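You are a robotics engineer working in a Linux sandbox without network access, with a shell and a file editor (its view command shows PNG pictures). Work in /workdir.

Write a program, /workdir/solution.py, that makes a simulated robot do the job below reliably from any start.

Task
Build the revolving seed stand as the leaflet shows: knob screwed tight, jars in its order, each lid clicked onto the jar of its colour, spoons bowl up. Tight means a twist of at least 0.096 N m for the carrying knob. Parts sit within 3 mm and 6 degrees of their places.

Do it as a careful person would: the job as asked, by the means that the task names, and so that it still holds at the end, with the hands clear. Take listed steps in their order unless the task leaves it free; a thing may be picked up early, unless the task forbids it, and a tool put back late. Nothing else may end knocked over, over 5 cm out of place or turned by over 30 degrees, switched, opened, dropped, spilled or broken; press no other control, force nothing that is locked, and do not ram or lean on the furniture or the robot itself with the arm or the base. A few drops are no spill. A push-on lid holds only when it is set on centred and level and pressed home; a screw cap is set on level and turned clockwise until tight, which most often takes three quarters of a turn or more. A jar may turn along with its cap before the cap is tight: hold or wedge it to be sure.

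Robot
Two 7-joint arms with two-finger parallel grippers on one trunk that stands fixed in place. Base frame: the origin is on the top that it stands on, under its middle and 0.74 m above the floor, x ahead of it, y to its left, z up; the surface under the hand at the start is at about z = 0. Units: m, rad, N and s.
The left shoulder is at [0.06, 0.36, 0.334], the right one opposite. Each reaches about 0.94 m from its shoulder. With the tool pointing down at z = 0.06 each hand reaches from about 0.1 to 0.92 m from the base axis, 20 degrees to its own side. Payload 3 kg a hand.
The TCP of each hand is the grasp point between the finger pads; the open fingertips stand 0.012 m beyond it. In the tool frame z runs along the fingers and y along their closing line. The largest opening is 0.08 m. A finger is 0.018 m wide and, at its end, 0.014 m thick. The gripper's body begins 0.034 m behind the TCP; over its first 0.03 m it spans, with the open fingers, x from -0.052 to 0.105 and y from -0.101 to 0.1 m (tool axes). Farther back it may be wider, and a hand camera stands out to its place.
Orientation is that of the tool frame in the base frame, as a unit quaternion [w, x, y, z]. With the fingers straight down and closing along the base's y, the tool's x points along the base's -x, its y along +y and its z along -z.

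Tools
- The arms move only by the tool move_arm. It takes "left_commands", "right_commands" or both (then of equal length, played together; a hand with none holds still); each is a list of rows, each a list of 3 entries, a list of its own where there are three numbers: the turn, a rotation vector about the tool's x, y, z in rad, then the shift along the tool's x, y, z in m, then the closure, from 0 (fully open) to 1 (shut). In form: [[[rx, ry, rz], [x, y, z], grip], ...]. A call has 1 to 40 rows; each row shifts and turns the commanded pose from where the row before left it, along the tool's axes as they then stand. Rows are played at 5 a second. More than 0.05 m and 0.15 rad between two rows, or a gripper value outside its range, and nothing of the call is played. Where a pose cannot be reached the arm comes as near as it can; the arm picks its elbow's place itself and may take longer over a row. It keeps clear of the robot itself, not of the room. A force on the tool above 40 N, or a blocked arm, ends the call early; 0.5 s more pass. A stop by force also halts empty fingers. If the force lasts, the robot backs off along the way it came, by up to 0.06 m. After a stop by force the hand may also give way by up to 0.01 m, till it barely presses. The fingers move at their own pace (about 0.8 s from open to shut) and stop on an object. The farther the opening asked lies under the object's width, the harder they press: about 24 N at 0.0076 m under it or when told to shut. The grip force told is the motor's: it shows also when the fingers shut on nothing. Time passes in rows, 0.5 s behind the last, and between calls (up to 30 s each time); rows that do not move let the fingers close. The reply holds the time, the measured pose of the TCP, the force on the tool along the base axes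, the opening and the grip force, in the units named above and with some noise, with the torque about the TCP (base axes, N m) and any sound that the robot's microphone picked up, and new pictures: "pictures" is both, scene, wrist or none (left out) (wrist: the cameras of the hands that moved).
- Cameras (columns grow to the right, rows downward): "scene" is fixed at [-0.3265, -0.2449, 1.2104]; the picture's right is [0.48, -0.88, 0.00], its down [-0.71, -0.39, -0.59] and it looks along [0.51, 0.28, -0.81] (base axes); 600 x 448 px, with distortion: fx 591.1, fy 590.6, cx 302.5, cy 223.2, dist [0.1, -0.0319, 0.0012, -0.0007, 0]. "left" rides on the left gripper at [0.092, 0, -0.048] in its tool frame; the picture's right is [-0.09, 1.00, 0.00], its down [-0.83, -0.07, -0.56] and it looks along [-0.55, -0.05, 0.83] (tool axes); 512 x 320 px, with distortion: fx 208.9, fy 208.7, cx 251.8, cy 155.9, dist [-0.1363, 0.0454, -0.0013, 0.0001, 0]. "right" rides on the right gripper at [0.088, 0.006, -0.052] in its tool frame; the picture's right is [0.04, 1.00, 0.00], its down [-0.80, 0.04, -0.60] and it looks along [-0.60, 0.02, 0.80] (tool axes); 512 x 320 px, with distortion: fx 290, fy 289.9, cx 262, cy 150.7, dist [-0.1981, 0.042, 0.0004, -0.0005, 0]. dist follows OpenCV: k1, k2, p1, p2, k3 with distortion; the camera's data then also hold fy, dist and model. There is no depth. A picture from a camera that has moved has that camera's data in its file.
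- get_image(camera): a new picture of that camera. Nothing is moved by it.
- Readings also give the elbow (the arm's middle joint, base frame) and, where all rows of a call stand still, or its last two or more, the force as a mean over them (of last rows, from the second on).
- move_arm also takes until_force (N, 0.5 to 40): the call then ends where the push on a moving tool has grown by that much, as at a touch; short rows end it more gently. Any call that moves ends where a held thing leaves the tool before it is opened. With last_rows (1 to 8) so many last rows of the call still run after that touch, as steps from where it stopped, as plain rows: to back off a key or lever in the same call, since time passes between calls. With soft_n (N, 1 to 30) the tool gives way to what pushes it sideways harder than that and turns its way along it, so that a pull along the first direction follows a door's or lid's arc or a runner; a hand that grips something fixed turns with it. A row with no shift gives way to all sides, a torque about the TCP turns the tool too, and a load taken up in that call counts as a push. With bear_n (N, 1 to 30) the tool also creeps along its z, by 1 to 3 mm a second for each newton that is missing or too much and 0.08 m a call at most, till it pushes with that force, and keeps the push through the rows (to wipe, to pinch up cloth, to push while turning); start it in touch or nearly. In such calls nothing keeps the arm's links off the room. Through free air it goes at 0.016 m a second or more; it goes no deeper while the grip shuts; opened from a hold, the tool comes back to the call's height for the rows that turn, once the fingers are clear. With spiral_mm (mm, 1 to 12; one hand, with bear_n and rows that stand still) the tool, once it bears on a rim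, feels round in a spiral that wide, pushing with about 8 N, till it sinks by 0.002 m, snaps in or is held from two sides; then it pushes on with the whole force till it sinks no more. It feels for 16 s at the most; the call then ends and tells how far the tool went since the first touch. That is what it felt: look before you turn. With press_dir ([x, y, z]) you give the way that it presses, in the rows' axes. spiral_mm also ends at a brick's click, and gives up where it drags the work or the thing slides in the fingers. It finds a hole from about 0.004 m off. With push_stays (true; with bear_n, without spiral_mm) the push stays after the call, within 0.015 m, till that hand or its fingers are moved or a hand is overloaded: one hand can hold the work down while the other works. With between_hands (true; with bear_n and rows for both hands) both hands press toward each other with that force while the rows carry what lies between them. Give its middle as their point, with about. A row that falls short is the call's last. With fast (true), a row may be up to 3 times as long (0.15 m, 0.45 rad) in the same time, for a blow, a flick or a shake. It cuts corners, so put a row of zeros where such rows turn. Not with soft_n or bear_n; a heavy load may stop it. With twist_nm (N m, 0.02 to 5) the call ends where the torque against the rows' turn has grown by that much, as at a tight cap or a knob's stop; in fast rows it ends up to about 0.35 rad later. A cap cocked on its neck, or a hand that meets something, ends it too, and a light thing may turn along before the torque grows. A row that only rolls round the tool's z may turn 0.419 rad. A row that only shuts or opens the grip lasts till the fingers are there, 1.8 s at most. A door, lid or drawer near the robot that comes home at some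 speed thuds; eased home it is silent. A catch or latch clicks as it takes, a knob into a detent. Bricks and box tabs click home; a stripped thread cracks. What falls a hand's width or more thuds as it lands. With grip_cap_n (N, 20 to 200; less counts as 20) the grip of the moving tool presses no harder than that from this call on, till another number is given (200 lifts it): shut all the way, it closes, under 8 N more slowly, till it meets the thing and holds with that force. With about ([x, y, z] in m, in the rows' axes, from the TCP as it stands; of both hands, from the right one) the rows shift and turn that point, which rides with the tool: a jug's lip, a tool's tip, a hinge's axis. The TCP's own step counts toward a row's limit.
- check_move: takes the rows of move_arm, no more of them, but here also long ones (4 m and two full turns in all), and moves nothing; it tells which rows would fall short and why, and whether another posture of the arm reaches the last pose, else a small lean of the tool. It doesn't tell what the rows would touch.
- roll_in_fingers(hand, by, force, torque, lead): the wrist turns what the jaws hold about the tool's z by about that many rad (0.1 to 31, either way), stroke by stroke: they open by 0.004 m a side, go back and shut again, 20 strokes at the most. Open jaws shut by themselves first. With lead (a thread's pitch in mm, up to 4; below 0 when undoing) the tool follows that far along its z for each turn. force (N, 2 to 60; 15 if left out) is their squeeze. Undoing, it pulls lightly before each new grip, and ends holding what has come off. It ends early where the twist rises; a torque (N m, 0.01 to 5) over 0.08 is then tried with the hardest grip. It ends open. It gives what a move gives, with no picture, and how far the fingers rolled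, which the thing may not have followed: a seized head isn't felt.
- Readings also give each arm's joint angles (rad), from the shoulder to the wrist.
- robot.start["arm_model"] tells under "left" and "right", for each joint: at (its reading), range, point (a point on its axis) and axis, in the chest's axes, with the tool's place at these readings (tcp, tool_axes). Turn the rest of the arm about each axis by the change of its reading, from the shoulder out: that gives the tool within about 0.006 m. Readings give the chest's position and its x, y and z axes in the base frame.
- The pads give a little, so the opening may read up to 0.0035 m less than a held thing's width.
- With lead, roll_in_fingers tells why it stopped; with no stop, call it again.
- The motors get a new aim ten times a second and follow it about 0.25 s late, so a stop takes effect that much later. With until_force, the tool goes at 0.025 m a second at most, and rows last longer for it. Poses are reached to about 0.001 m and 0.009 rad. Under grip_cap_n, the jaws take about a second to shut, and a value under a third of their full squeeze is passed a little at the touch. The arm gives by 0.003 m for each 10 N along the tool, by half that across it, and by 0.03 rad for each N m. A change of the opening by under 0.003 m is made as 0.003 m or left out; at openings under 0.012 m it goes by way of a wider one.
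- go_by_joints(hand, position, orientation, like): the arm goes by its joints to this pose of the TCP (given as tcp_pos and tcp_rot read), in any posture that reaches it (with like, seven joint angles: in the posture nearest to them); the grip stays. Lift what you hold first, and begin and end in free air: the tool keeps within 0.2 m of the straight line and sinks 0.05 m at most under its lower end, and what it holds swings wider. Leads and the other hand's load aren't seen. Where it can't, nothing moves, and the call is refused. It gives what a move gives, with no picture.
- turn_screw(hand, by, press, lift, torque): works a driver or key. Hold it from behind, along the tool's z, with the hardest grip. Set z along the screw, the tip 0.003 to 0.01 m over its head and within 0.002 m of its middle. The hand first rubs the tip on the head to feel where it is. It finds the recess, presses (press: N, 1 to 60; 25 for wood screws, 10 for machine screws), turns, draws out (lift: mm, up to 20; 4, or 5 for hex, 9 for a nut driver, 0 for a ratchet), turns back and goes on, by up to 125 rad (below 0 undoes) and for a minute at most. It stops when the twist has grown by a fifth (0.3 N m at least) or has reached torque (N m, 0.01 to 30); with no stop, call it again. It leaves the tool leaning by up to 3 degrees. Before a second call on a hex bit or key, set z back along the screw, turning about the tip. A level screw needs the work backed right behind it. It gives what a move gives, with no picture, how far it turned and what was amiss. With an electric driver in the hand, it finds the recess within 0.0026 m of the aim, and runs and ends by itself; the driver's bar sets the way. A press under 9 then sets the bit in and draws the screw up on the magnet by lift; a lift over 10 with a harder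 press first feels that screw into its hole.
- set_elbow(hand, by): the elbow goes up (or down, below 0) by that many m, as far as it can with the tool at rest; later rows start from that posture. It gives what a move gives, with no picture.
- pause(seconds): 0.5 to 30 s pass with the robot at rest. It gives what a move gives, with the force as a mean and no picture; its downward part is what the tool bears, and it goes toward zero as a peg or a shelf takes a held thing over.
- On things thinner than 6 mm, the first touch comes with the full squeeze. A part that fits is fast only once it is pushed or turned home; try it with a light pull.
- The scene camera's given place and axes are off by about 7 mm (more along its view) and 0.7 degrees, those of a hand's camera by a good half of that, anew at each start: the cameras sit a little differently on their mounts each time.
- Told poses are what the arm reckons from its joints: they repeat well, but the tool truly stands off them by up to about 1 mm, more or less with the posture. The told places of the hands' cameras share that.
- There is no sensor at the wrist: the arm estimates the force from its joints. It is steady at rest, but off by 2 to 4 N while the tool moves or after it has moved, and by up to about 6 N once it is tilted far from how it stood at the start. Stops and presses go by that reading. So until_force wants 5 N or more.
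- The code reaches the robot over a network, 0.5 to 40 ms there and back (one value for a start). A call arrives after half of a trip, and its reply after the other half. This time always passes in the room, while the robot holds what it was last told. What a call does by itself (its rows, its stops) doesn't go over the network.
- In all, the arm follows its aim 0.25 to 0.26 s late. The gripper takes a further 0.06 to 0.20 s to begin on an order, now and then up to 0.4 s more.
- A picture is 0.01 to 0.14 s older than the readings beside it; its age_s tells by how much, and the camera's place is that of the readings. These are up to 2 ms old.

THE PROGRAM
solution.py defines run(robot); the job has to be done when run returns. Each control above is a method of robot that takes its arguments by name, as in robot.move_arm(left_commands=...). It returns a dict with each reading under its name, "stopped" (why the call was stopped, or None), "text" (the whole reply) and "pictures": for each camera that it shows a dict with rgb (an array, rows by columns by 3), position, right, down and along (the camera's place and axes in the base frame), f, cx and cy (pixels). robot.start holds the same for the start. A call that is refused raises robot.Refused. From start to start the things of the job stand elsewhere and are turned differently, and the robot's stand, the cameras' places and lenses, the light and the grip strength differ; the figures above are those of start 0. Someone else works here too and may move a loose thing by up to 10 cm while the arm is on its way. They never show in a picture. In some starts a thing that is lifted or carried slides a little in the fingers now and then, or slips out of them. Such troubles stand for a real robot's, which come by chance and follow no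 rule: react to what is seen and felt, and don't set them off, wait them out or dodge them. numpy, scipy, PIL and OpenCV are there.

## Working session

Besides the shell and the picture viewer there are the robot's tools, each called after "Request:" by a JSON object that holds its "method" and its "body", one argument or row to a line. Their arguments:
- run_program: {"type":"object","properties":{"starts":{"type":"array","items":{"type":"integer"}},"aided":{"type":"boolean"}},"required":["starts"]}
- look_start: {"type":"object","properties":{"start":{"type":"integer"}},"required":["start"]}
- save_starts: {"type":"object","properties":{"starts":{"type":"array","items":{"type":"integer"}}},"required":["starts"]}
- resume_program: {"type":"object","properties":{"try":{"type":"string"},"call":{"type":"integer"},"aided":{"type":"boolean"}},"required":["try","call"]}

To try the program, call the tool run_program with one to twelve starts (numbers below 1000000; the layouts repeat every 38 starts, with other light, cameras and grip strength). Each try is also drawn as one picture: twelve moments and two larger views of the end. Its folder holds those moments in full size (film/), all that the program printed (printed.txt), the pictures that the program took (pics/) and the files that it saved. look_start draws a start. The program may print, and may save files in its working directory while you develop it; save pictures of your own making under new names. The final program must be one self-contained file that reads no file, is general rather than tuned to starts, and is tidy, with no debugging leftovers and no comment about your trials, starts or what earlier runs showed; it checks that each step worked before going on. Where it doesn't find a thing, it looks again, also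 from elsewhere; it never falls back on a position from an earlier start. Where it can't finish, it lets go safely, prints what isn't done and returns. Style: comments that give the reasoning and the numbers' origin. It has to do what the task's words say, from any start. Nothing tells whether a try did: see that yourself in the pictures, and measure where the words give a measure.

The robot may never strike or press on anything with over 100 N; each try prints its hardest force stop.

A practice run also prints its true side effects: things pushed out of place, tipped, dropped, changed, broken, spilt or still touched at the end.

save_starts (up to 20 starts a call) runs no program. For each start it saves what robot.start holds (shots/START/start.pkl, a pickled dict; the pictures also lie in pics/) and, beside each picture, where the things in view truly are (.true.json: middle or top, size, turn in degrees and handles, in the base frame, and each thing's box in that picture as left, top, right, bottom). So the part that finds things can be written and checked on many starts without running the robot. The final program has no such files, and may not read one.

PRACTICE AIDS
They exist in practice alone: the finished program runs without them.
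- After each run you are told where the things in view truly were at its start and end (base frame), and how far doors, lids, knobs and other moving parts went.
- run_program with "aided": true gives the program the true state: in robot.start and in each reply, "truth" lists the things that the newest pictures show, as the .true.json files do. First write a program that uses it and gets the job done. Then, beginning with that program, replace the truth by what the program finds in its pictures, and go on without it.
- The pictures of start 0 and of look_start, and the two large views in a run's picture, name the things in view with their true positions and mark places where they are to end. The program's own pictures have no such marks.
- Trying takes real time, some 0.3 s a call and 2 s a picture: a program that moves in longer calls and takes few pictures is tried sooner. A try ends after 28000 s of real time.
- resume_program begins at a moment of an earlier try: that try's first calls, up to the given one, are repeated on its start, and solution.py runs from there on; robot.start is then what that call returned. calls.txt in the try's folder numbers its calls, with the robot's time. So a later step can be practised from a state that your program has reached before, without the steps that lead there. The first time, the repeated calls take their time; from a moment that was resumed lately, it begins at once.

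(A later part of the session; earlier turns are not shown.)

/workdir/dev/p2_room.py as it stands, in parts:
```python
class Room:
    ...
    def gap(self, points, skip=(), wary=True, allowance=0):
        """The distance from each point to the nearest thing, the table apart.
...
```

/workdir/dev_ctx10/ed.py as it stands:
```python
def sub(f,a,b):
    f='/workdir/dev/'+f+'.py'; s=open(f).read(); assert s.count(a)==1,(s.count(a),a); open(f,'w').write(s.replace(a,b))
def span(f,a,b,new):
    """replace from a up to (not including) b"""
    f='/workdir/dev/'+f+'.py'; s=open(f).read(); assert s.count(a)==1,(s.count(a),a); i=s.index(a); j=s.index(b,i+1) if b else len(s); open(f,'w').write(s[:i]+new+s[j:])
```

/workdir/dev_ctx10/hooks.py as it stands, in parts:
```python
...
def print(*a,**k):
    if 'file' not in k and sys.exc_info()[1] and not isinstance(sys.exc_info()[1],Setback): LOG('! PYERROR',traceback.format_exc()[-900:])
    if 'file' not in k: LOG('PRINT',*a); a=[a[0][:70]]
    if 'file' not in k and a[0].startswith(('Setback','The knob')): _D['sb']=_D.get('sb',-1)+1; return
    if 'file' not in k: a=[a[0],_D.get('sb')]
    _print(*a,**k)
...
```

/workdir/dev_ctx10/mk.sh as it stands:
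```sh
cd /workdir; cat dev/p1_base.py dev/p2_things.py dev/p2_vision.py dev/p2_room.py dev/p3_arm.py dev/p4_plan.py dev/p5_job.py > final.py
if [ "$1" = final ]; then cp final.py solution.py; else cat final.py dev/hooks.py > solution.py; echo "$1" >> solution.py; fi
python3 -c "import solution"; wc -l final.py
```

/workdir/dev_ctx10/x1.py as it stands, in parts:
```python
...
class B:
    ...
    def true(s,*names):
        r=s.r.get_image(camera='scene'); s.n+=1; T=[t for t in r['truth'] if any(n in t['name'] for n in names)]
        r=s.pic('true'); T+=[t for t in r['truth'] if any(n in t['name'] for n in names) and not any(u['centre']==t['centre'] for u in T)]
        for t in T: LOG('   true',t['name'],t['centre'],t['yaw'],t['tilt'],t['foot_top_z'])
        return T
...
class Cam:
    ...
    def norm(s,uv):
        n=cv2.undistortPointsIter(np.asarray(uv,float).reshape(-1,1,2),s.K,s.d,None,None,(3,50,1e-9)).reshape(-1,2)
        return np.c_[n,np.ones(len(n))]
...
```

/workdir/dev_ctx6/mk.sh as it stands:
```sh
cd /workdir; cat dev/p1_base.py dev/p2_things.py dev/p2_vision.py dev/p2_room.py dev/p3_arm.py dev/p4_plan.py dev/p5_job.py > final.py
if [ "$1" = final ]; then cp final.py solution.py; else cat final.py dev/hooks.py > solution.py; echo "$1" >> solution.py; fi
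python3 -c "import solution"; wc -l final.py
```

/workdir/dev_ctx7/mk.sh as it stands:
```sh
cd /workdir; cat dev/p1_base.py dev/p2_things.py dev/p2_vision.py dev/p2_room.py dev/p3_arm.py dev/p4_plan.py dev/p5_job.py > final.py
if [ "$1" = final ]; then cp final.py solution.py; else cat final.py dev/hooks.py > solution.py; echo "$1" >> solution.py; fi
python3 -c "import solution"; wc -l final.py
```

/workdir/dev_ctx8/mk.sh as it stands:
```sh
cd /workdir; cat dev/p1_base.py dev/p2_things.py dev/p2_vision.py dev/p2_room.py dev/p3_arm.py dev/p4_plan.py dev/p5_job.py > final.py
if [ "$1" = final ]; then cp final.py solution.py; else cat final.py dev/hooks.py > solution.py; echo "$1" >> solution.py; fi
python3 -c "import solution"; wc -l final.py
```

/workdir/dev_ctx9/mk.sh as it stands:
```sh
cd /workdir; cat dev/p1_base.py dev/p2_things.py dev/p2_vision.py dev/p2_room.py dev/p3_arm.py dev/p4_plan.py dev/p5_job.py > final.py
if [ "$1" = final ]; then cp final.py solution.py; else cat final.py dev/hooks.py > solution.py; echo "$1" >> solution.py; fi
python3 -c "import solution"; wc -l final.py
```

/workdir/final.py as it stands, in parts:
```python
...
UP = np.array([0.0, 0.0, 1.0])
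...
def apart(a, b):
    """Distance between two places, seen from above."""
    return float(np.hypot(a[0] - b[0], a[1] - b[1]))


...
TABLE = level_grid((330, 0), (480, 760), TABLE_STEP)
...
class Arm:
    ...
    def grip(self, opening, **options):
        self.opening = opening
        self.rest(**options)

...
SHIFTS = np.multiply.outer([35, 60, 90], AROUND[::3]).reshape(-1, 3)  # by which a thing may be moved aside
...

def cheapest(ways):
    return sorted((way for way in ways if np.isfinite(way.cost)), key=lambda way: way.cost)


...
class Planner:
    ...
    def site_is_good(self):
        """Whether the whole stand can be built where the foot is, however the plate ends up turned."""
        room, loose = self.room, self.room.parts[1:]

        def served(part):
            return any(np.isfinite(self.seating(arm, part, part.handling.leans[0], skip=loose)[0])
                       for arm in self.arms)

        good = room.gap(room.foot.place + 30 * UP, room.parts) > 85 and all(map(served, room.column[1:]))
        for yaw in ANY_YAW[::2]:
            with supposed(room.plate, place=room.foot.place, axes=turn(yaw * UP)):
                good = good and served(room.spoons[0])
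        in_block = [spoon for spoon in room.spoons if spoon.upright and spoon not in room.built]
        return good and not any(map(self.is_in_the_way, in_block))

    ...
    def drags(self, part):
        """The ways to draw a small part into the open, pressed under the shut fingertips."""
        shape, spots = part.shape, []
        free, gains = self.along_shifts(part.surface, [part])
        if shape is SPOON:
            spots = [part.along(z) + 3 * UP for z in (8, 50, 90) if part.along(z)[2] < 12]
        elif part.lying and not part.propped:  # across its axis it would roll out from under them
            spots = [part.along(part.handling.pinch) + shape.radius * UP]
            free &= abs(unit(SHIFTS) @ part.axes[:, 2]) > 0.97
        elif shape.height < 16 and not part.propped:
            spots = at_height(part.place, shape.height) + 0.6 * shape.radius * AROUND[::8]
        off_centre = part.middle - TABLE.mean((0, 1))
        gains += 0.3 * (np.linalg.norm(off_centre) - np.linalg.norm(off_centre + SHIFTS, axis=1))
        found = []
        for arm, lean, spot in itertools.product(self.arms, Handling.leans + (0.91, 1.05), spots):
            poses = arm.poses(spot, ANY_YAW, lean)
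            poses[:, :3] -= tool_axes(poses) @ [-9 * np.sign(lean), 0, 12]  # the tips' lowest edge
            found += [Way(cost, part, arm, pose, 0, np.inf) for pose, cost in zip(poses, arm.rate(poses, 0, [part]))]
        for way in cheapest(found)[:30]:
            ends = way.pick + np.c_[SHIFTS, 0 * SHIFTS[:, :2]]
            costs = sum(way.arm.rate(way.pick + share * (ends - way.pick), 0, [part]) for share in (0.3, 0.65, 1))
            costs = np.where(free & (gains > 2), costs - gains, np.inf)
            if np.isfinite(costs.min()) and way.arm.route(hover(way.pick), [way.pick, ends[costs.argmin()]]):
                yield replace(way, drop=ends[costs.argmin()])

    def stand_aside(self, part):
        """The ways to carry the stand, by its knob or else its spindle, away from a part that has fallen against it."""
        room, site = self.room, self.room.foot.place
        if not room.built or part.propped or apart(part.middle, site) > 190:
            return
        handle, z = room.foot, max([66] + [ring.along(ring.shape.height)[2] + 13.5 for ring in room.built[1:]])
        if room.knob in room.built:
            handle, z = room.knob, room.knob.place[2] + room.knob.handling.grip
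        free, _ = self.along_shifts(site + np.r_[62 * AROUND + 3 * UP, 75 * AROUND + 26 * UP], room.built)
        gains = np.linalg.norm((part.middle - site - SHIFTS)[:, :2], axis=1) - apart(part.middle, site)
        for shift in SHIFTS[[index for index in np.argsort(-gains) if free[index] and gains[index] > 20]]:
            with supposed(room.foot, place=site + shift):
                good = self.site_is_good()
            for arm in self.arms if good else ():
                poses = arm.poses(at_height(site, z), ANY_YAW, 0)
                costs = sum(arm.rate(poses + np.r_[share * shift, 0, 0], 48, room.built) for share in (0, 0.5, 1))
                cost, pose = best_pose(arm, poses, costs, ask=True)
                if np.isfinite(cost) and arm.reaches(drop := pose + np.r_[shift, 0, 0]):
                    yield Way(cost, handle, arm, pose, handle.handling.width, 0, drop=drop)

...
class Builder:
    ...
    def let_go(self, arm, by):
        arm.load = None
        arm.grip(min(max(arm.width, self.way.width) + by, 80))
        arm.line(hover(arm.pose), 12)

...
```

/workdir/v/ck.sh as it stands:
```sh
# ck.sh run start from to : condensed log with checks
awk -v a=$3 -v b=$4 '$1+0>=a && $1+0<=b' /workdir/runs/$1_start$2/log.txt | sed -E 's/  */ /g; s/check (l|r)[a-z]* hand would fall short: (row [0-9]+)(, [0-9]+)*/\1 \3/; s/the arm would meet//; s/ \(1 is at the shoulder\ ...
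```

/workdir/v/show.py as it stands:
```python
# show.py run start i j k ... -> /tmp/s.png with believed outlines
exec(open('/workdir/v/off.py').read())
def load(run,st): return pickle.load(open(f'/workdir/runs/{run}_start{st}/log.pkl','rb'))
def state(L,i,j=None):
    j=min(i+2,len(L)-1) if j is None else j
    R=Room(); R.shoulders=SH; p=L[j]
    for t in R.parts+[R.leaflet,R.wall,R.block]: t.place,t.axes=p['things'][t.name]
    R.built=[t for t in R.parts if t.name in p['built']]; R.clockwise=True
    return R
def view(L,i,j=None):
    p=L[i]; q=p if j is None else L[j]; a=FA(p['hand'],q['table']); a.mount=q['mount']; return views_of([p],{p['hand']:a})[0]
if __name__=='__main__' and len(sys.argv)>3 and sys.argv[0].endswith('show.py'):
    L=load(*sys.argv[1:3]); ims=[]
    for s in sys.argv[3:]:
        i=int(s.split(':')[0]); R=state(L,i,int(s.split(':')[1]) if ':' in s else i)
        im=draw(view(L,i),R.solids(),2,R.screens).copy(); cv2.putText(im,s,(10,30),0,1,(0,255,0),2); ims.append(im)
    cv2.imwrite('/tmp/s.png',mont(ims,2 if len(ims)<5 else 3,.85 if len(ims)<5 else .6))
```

View /workdir/runs/050_start51/film.png

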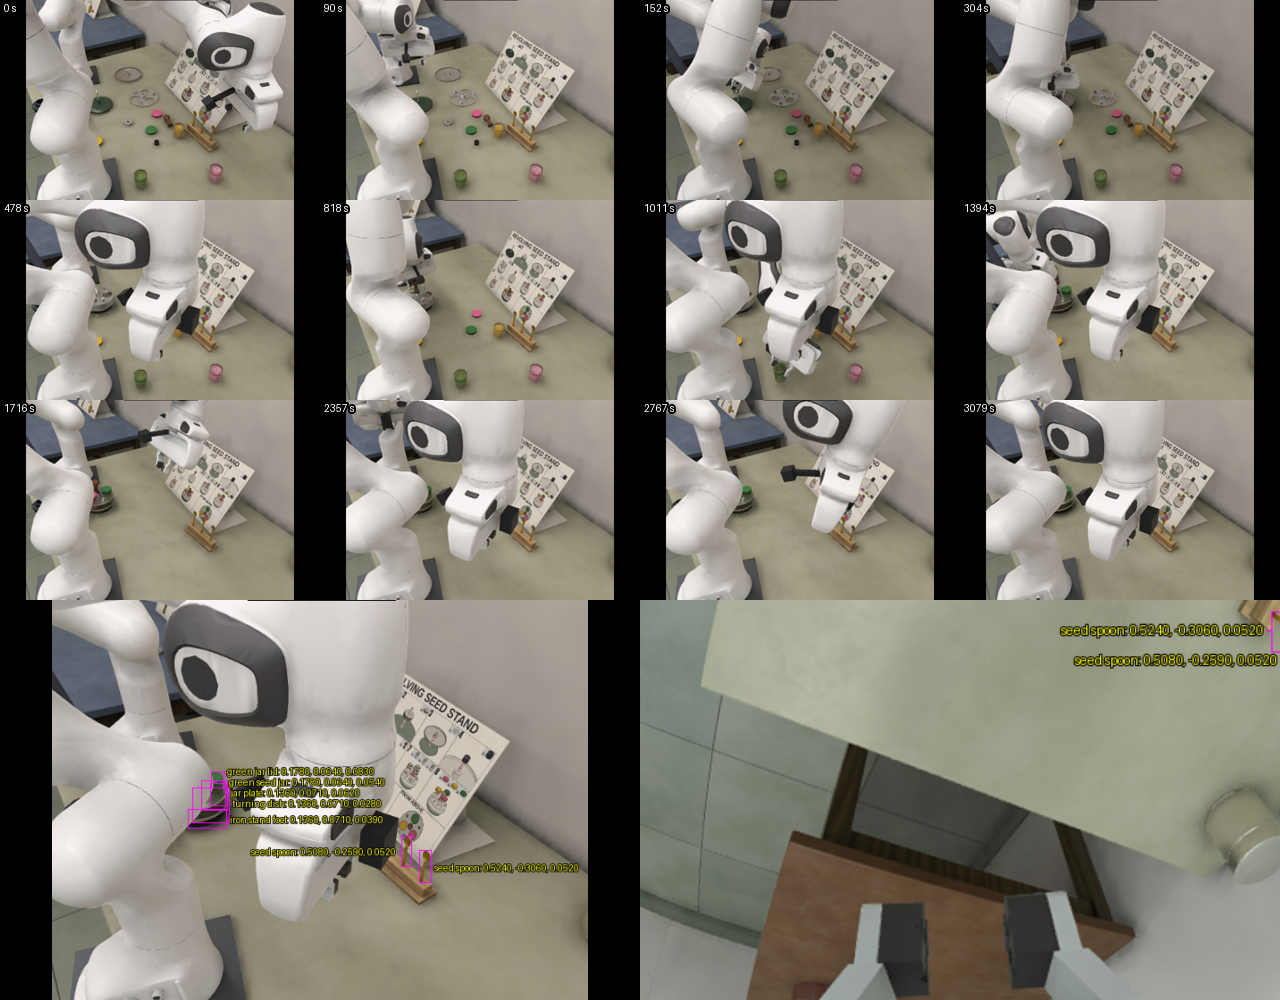

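```bash
cd /workdir && sh v/ck.sh 050 56 1782 1823 | cut -c1-150; python3 - <<'E'
import json,glob,numpy as np
o=[]
for s in range(38):
    for f in glob.glob(f'/workdir/shots/{s}/pics/*.true.json'):
        T=json.load(open(f)); T=T if isinstance(T,list) else T.get('things',T)
        p=[t for t in T if 'foot' in t['name']]
        if p: c=np.array(p[0].get('centre') or p[0].get('middle'))[:2]*1000; o.append((round(np.hypot(*c)),s,c.round().astype(int).tolist())); break
print(sorted(o)[:14])
E
```

```text
1782 1798.8 . l 3 [246.1 -88.3 158. ] F [-1. -1. -1.] M -0.04 w 79.4 0.1 
1782 1798.8 < see_stand 0.58 foot[245.2 -87.9 1. ]t0.3 err[-0.6 0. 1.9]T0 plate yaw -54.0 t1.0 [ 0.23 -0.34 59.76]
1782 1798.8 > take === spoon 3 left [445.7 96.2 14.4 0.5 0.4] -> [ 226.9 -148.5 94.3 -4.5 -1.2] seat=True
1784 1810.5 . l 22 [464. 66.7 65.8] F [ 0. -0. 2.] M -0.04 w 24.3 0.0 
1785 1810.5 . pic 164
1787 1811.4 . l 2 [445.6 96.2 66.1] F [-0. -1. 1.] M -0.17 w 24.3 0.1 
1788 1811.4 . pic 165
1788 1811.4 < see_part 0.59 spoon 3[389.8 63. 3.2]t88.6 err[ 0.4 -0.5 1.8]T90
1789 1812.2 . l 1 [445.6 96.5 62. ] F [ 0. -1. 1.] M -0.01 w 24.3 0.0 
1790 1815.0 . l 11 {uf7} [446.1 97.1 9.9] F [ 0. -0. 1.] M 0.08 w 24.3 0.1 
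1791 1815.7 . l 1 [444.7 96.9 9.8] F [ 0. -0. 1.] M -0.15 w 24.3 0.0 
1792 1817.7 . l 9 {uf7} [445.4 97. 5.7] F [1. 0. 2.] M -0.17 w 24.3 0.0 stopped in row 7 (left hand): touch
1793 1818.8 . l 1 [445.4 97. 5.7] F [ 1. -0. 1.] M -0.18 w 4.6 32.5 
1794 1820.5 . l 6 [444.9 96.8 40.7] F [ 0. 0. -0.] M -0.01 w 4.6 31.8 
1796 1826.3 . l 26 [378.5 -18. 190.7] F [-1. 1. -1.] M -0.33 w 4.6 31.8 
1797 1832.5 . l 25 [ 226.6 -148.6 206.2] F [ 0. 2. -0.] M 0.31 w 4.6 32.3 
1797 1832.5 > see_load [56.88 -0. 33.67] [-0.93 0. -0.38]
1798 1832.5 . pic 166
1798 1832.5 < see_load 0.59 [56.88 -0. 33.67] [-0.93 0. -0.38] spoon 3[ 223.6 -137.9 149.6]t1.4 err[-0. -2.1 1. ]T0
1799 1837.4 . l 18 {uf7} [ 227.3 -146.1 135.2] F [-1. 2. 0.] M 0.42 w 4.6 32.0 
1800 1838.2 . l 1 [ 225.9 -146.5 136.3] F [-0. 2. -0.] M 0.55 w 4.6 31.8 
1801 1844.1 . l 27 {uf7} [ 225.9 -147.7 104.4] F [-0. 2. 1.] M 0.39 w 4.6 31.5 
1801 1844.1 < start miss [ 0.3 -1. 18.3]
1802 1845.6 . l 5 {uf10} [ 225.4 -148.2 90.5] F [1. 2. 1.] M 0.33 w 4.6 31.8 
1803 1847.6 . l 9 {uf7} [ 226.2 -148.2 86.8] F [1. 2. 2.] M 0.29 w 4.6 31.9 stopped in row 8 (left hand): touch
1803 1847.6 < lower felt 0.7
1804 1848.5 . l 1 [ 226. -148.2 86.4] F [ 1. 2. -0.] M 0.31 w 15.6 0.0 
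1805 1850.0 . l 5 [ 226.1 -148.1 146.9] F [1. 2. 0.] M 0.38 w 15.6 0.2 
1807 1850.0 l , 32 (row 28:  the other arm; short by 0.016 0.0 NO
1808 1850.0 l , 32 (row 29:  the other arm; short by 0.06 0.0 NO
1809 1850.0 l , 30 (row 23:  the other arm; short by 0.0 0.052 NO
1810 1850.0 l , 30 (row 23:  the other arm; short by 0.0 0.052 NO
1811 1850.0 l  (row 32:  the other arm; short by 0.015 0.0 A
1816 1858.6 . l 39 [ 258.6 -173.4 145.4] F [-1. -0. -0.] M -0.19 w 79.4 0.1 
1817 1858.6 . pic 167
1819 1860.0 . l 4 [ 188.9 -101.5 145.8] F [ 0. 0. -2.] M -0.22 w 79.4 0.0 
1820 1860.0 . pic 168
1822 1861.1 . l 3 [ 224.3 -137.7 146.1] F [ 1. -1. -1.] M -0.12 w 79.4 0.0 
1822 1861.1 < see_on_seat False -0.02 spoon 3[ 220.5 -136.3 72.8]t1.6 err[-29.9 -23. 19.2]T36
1822 1861.1 ! drive_home the spoon 3 isn't seen on the stand score -0.02 spoon 3[ 220.5 -136.3 72.8]t1.6 err[-29.9 -23. 19.2]T36
1822 1861.1 PRINT Setback: the spoon 3 isn't seen on the stand.
1823 1863.5 . l 2 [ 224.2 -138. 171.6] F [-0. -0. -1.] M -0.08 w 79.4 0.1 
[(153, 13, [136, 71]), (234, 22, [121, 200]), (268, 27, [252, 90]), (274, 26, [260, 85]), (294, 4, [272, 111]), (324, 7, [322, 34]), (329, 18, [280, -172]), (331, 35, [330, -24]), (335, 2, [322, 93]), (335, 14, [313, 120]), (336, 28, [319, 107]), (347, 16, [316, 144]), (349, 34, [347, 37]), (351, 31, [350, 19])]
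```

```bash
cd /workdir && python3 v/show.py 050 56 166:169 && python3 - <<'E'
import pickle,numpy as np
P=pickle.load(open('/workdir/runs/050_start56/log.pkl','rb'))
for i in (166,167,168,170,175):
    print(i,P[i]['n'],[(np.round(np.array(t['centre'])*1000).astype(int).tolist(),t['tilt']) for t in P[i]['truth'] if 'seed spoon' in t['name']])
E
sed -n 1804,1817p runs/050_start56/calls.txt | cut -c1-200; ls runs/050_start56/film
```

```text
166 1798 [([300, -82, 72], 1), ([224, -137, 191], 0), ([214, -45, 72], 0)]
167 1817 [([300, -82, 72], 0), ([250, -112, 96], 36), ([214, -44, 72], 1)]
168 1820 [([300, -82, 72], 0), ([250, -112, 96], 36), ([214, -44, 72], 1)]
170 1829 [([300, -82, 72], 0), ([250, -112, 96], 36), ([214, -44, 72], 1)]
175 1846 [([300, -82, 72], 0), ([250, -112, 96], 36), ([214, -44, 72], 1)]
1804 1848.5 s move_arm
1805 1850.0 s move_arm
1806 1850.1 s check_move
1807 1850.1 s check_move
1808 1850.1 s check_move
1809 1850.2 s check_move
1810 1850.2 s check_move
1811 1850.2 s check_move
1812 1850.2 s check_move
1813 1850.2 s check_move
1814 1850.3 s check_move
1815 1850.3 s check_move
1816 1858.6 s move_arm
1817 1858.6 s get_image
00_0s.png
01_93s.png
02_219s.png
03_420s.png
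04_803s.png
05_1105s.png
06_1518s.png
07_2088s.png
08_2940s.png
09_3457s.png
10_4064s.png
11_4731s.png
```

View /tmp/s.png

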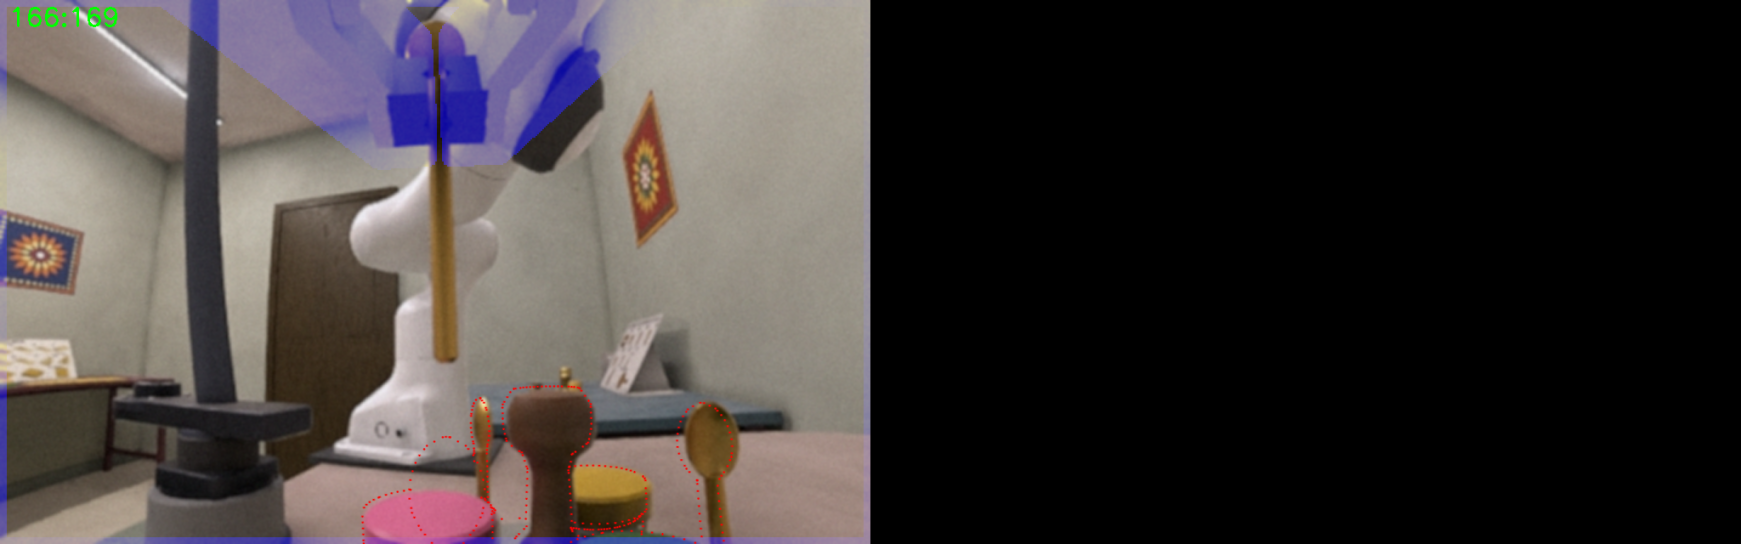

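```bash
cd /workdir && python3 - <<'E'
import sys; sys.path.insert(0,'/workdir/dev'); from ed import *
sub('p5_job','arm.grip(min(max(arm.width, self.way.width) + by, 80))','arm.grip(np.clip(max(arm.width, self.way.width) + by, 21, 80))  # a spoon\'s 18 mm bowl has to pass')
span('p4_plan','        """The ways to carry the stand, by its knob','        handle, z = room.foot','''        """The ways to carry the stand, by its knob or spindle: off a part that lies against it, or into the open."""
        room, site = self.room, self.room.foot.place
        if not room.built or part.propped:
            return
''')
sub('p4_plan','''        gains = np.linalg.norm((part.middle - site - SHIFTS)[:, :2], axis=1) - apart(part.middle, site)
''','''        gains = -nearer(site, part.middle) if apart(site, part.middle) < 190 else nearer(site, TABLE.mean((0, 1)))
''')
sub('p4_plan','''        off_centre = part.middle - TABLE.mean((0, 1))
        gains += 0.3 * (np.linalg.norm(off_centre) - np.linalg.norm(off_centre + SHIFTS, axis=1))
''','''        gains += 0.3 * nearer(part.middle, TABLE.mean((0, 1)))
''')
sub('p4_plan','''def cheapest(ways):''','''def nearer(place, goal):
    """How much nearer to a goal each of the SHIFTS takes a place."""
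    return apart(place, goal) - np.linalg.norm((place + SHIFTS - goal)[:, :2], axis=1)


def cheapest(ways):''')
sub('p4_plan','''        good = room.gap(room.foot.place + 30 * UP, room.parts) > 85 and all(map(served, room.column[1:]))
''','''        # Within 220 mm of the mast, the robot's own check refuses many of the ways to the far seats.
        good = (apart(room.foot.place, 0 * UP) > 220 and room.gap(room.foot.place + 30 * UP, room.parts) > 85
                and all(map(served, room.column[1:])))
''')
E
sh v/ck.sh 050 55 200 800 | grep -v "pic \| \. [lr] " | cut -c1-150 | awk '{k=$0; sub(/^ *[0-9]+ [0-9.]+/,"",k); gsub(/[-0-9.]+/,"",k); if (c[k]++<2) print}' | head -30; sh v/ck.sh 050 39 82 97 | grep -v pic; sh v/ck.sh 050 49 395 417 | grep -v pic
```

```text
 200 254.7 r  (row 1:  the robot's body; short by 0.888 2.077 NO
 201 254.7 l  (row 1: joint 4 at its end; short by 0.224 0.611 A
 202 254.7 l  (row 1: joint 2, 4 at its end; short by 0.217 1.623 A
 203 254.7 r  (row 1:  the robot's body; short by 0.9 1.449 NO
 204 254.7 l  (row 1:  the robot's body; short by 0.23 0.314 A
 206 254.7 l  (row 1: joint 2, 4 at its end; short by 0.143 0.419 A
 207 254.7 r  (row 1:  the other arm; short by 0.382 0.89 NO
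 209 254.7 r  (row 1:  the other arm; short by 0.384 0.82 NO
 211 261.0 ! go_by_joints left [-0.24 -1.02 -0.43 2.7 -0.36 1.43 0.38] clock: 261.0
 212 261.0 l , 14 (row 2:  the robot's body; short by 0.016 0.0 A
 213 261.0 l , 20 (row 8:  the robot's body; short by 0.016 0.0 A
 224 264.8 ! go_by_joints left [-0.11 -1.61 -1.24 3.03 -0.92 1.8 1.15] clock: 264.8
 229 268.6 ! go_by_joints left [-0.79 -0.92 -0.01 2.72 -0. 1.33 0. ] clock: 268.6
 230 268.6 l , 11 (row 2: joint 2, 4 at its end; short by 0.008 0.0 A
 231 268.6 l , 18 (row 9: joint 2, 4 at its end; short by 0.008 0.0 A
 270 281.0 l  (row 1: joint 2, 4 at its end; short by 0.219 0.436 NO
 272 281.0 l  (row 1:  the robot's body; short by 0.224 1.239 A
 274 281.0 l  (row 1: joint 2, 4 at its end; short by 0.219 1.344 NO
 277 281.0 l  (row 1:  the robot's body; short by 0.23 0.489 NO
 280 285.9 ! go_by_joints left [-0.8 -0.92 -0. 2.72 -0. 1.34 -0. ] clock: 285.9
 298 292.4 r  (row 1: joint 2, 4 at its end; short by 0.882 0.611 NO
 308 303.7 l  (row 1:  the robot's body; short by 0.224 1.414 NO
 313 303.7 r  (row 1: joint 2, 4 at its end; short by 0.882 0.82 NO
 329 307.3 l  (row 14:  the other arm; short by 0.021 0.035 A
 331 307.3 l  (row 15:  the other arm; short by 0.024 0.035 A
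 445 317.4 ! advance no hand can go on with the dish score 0.71 bearing[362.5 135.5 17.9]t1.1 err[ 0.4 -0.5 0.5]T2
 445 317.4 PRINT Setback: no hand can go on with the dish.
 477 343.3 < see_stand 0.74 foot[361. 135. 0.4]t0.0 err[-1. -0.1 0.5]T0
 477 343.3 < find_all 
 535 372.0 l , 19 (row 1: joint 4 at its end; short by 0.011 0.0 A
 87 110.7 > take === bearing right [439.1 145.5 16.4 2.1 0.7] -> [365.6 52.7 32.8 0.8 0.7] seat=True
 89 117.1 . r 27 [408.7 128.2 333.1] F [ 2. 2. -0.] M -0.06 w 54.5 0.0 
 90 122.8 . r 26 [408.4 129.2 72.9] F [ 2. 0. -2.] M -0.05 w 54.5 0.1 
 93 123.8 . r 2 [439.3 146.1 72. ] F [ 0. 2. -1.] M -0.09 w 54.5 0.1 
 94 123.8 < see_part 0.61 bearing[438.7 146.5 -0. ]t0.0 err[ 0.7 0.5 -0. ]T0
 95 124.7 . r 1 [438.7 147.2 64.6] F [2. 2. 1.] M -0.14 w 54.5 0.0 
 96 127.4 . r 11 {uf7} [438.9 146.9 12.1] F [ 2. 1. -2.] M -0.1 w 54.5 0.1 
 97 128.7 . r 1 [439. 146.9 12.1] F [ 2. 1. -2.] M -0.1 w 0.0 22.6 
 97 128.7 ! take the fingers missed the bearing score 0.61 bearing[438.7 146.5 -0. ]t0.0 err[ 0.7 0.5 -0. ]T0
 97 128.7 PRINT Setback: the fingers missed the bearing.
 402 327.9 . l 32 [343.3 237.7 121.3] F [ 1. -0. 2.] M 0.15 w 79.9 0.0 
 405 329.3 . l 4 [317.2 141.6 121.4] F [ 0. 0. -0.] M 0.15 w 79.9 0.0 
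 408 330.4 . l 3 [330.5 189.9 121.8] F [-1. -1. 1.] M 0.15 w 79.9 0.0 
 408 330.4 < see_stand 0.80 foot[331.3 189.2 -0.2]t0.1 err[ 1.4 -0.8 0.7]T0
 408 330.4 > take === dish left [293. 662.9 19.9 -1. 0.7] -> [330.5 189.8 46.4 -0.3 0.7] seat=True
 410 334.6 . l 18 [263.8 645.1 70.3] F [ 0. -1. 0.] M -0.03 w 42.0 0.0 
 413 335.6 . l 2 [293. 662.7 70.5] F [ 0. -1. 0.] M 0.09 w 42.0 0.2 
 415 335.6 < see_part 0.68 dish[298.2 667.3 -0. ]t0.1 err[ 0.2 -1.7 0.4]T0
 416 336.3 . l 1 [298.6 668.1 63.1] F [ 0. -1. 1.] M -0.03 w 42.0 0.0 
 417 339.4 . l 11 {uf7} [298.6 667.5 15.5] F [-0. 0. 4.] M 0.04 w 42.0 0.1 stopped in row 11 (left hand): touch
 417 339.4 ! take the hand met something on its way to the dish score 0.68 dish[298.2 667.3 -0. ]t0.1 err[ 0.2 -1.7 0.4]T0
 417 339.4 PRINT Setback: the hand met something on its way to the dish.
```

```bash
cd /workdir && for r in 050_start55 045_start17 050_start52 045_start14; do echo $r $(grep -c go_by runs/$r/log.txt); grep "=== .*dish\|no hand" runs/$r/log.txt | sed -E 's/  */ /g' | cut -c1-125; done; grep "go_by" runs/050_start55/log.txt | sed -E 's/  */ /g; s/clock.*//; s/! go_by_joints//' | awk '{if ($5<-1.0 || $6<-0.1|| $6>0.1) print}' | cut -c1-70 | head -30
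```

```text
050_start55 38
 445 317.4 ! advance no hand can go on with the dish score 0.71 bearing[362.5 135.5 17.9]t1.1 err[ 0.4 -0.5 0.5]T2
 445 317.4 PRINT Setback: no hand can go on with the dish.
 600 408.8 ! advance no hand can go on with the dish score 0.17 sleeve[ 85.5 -270.3 -0. ]t0.0 err[-365.5 -489.3 0.1]T0
 600 408.8 PRINT Setback: no hand can go on with the dish.
 759 502.2 > take === dish left [157.5 499.8 20. -0. 0.7] -> [258. -81. 20. -2.1 0.7] seat=False
 824 585.0 > take === dish left [259.5 -80.6 19.9 0. 0.7] -> [360.9 134.2 46.4 -0. 0.7] seat=True
045_start17 3
 239 317.3 > take === dish left [157. 504. 20. 0.2 0.7] -> [361.2 136.2 46.4 0. 0.7] seat=True
050_start52 2
 322 418.1 > take === dish left [115.5 534.4 20. 0.3 0.7] -> [312.6 120.8 46.4 -0.3 0.7] seat=True
045_start14 5
 526 616.5 ! advance no hand can go on with the bearing score 0.15 bearing[ -54.4 -129.3 0. ]t0.0 err[-386.4 -232.3 -20.6]T1
 526 616.5 PRINT Setback: no hand can go on with the bearing.
 677 812.9 > take === dish left [113.7 534.4 20. 0.5 0.7] -> [331.5 103.3 46.4 0.3 0.7] seat=True
 211 261.0  left [-0.24 -1.02 -0.43 2.7 -0.36 1.43 0.38] 
 224 264.8  left [-0.11 -1.61 -1.24 3.03 -0.92 1.8 1.15] 
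 242 272.5  left [-1.8 -1.69 1.27 3.03 0.94 1.85 -1.24] 
 264 280.1  left [-1.83 -1.49 1.18 3.03 0.88 1.75 -0.96] 
 292 291.4  left [ 0.2 -1.41 -1.11 3. -0.94 1.89 -2.78] 
 304 302.8  left [ 0.29 -1.52 -1.12 3.03 -1.03 2.01 -2.92] 
 440 316.5  left [-1.41 -1.68 1.52 3.03 0.81 1.66 -1.63] 
 506 365.7  left [-1.81 -1.72 1.29 3.03 0.95 1.88 -1.26] 
 550 377.6  left [ 0.23 -1.45 -1.13 3. -0.96 1.93 -2.75] 
 557 388.7  left [ 0.31 -1.58 -1.14 3.03 -1.04 2.06 -2.9 ] 
 566 396.9  left [-1.4 -1.72 1.54 3.03 0.84 1.7 -1.66] 
 597 407.9  left [ 0.13 -1.37 -1.13 2.99 -0.89 1.83 -2.61] 
 665 457.2  left [-1.81 -1.72 1.28 3.03 0.95 1.88 -1.26] 
 684 468.8  left [ 0.32 -1.59 -1.15 3.03 -1.04 2.08 -2.89] 
 706 480.1  left [ 0.15 -1.33 -1.06 3.02 -0.91 1.82 -2.83] 
 721 488.5  left [-1.4 -1.72 1.54 3.03 0.83 1.7 -1.66] 
 752 499.4  left [ 0.13 -1.38 -1.13 2.99 -0.89 1.83 -2.61] 
 787 540.7  left [ 1.11 0.3 0.24 2.05 -0.54 1.41 -0.49] 
 920 695.4  right [ 0.11 -1.19 -0.64 2.67 -0.59 1.57 0.64] 
1136 871.0  right [-2.74 1.42 2.4 2.64 -0.76 1.79 0.86] 
1970 1734.8  right [-2.72 1.44 2.4 2.63 -0.77 1.8 0.87] 
2040 1818.6  left [-2.71 1.44 2.39 2.63 -0.77 1.81 0.88] 
```

```bash
cd /workdir && sh dev/mk.sh; awk 'length>120' final.py
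```

```text
2099 final.py
```

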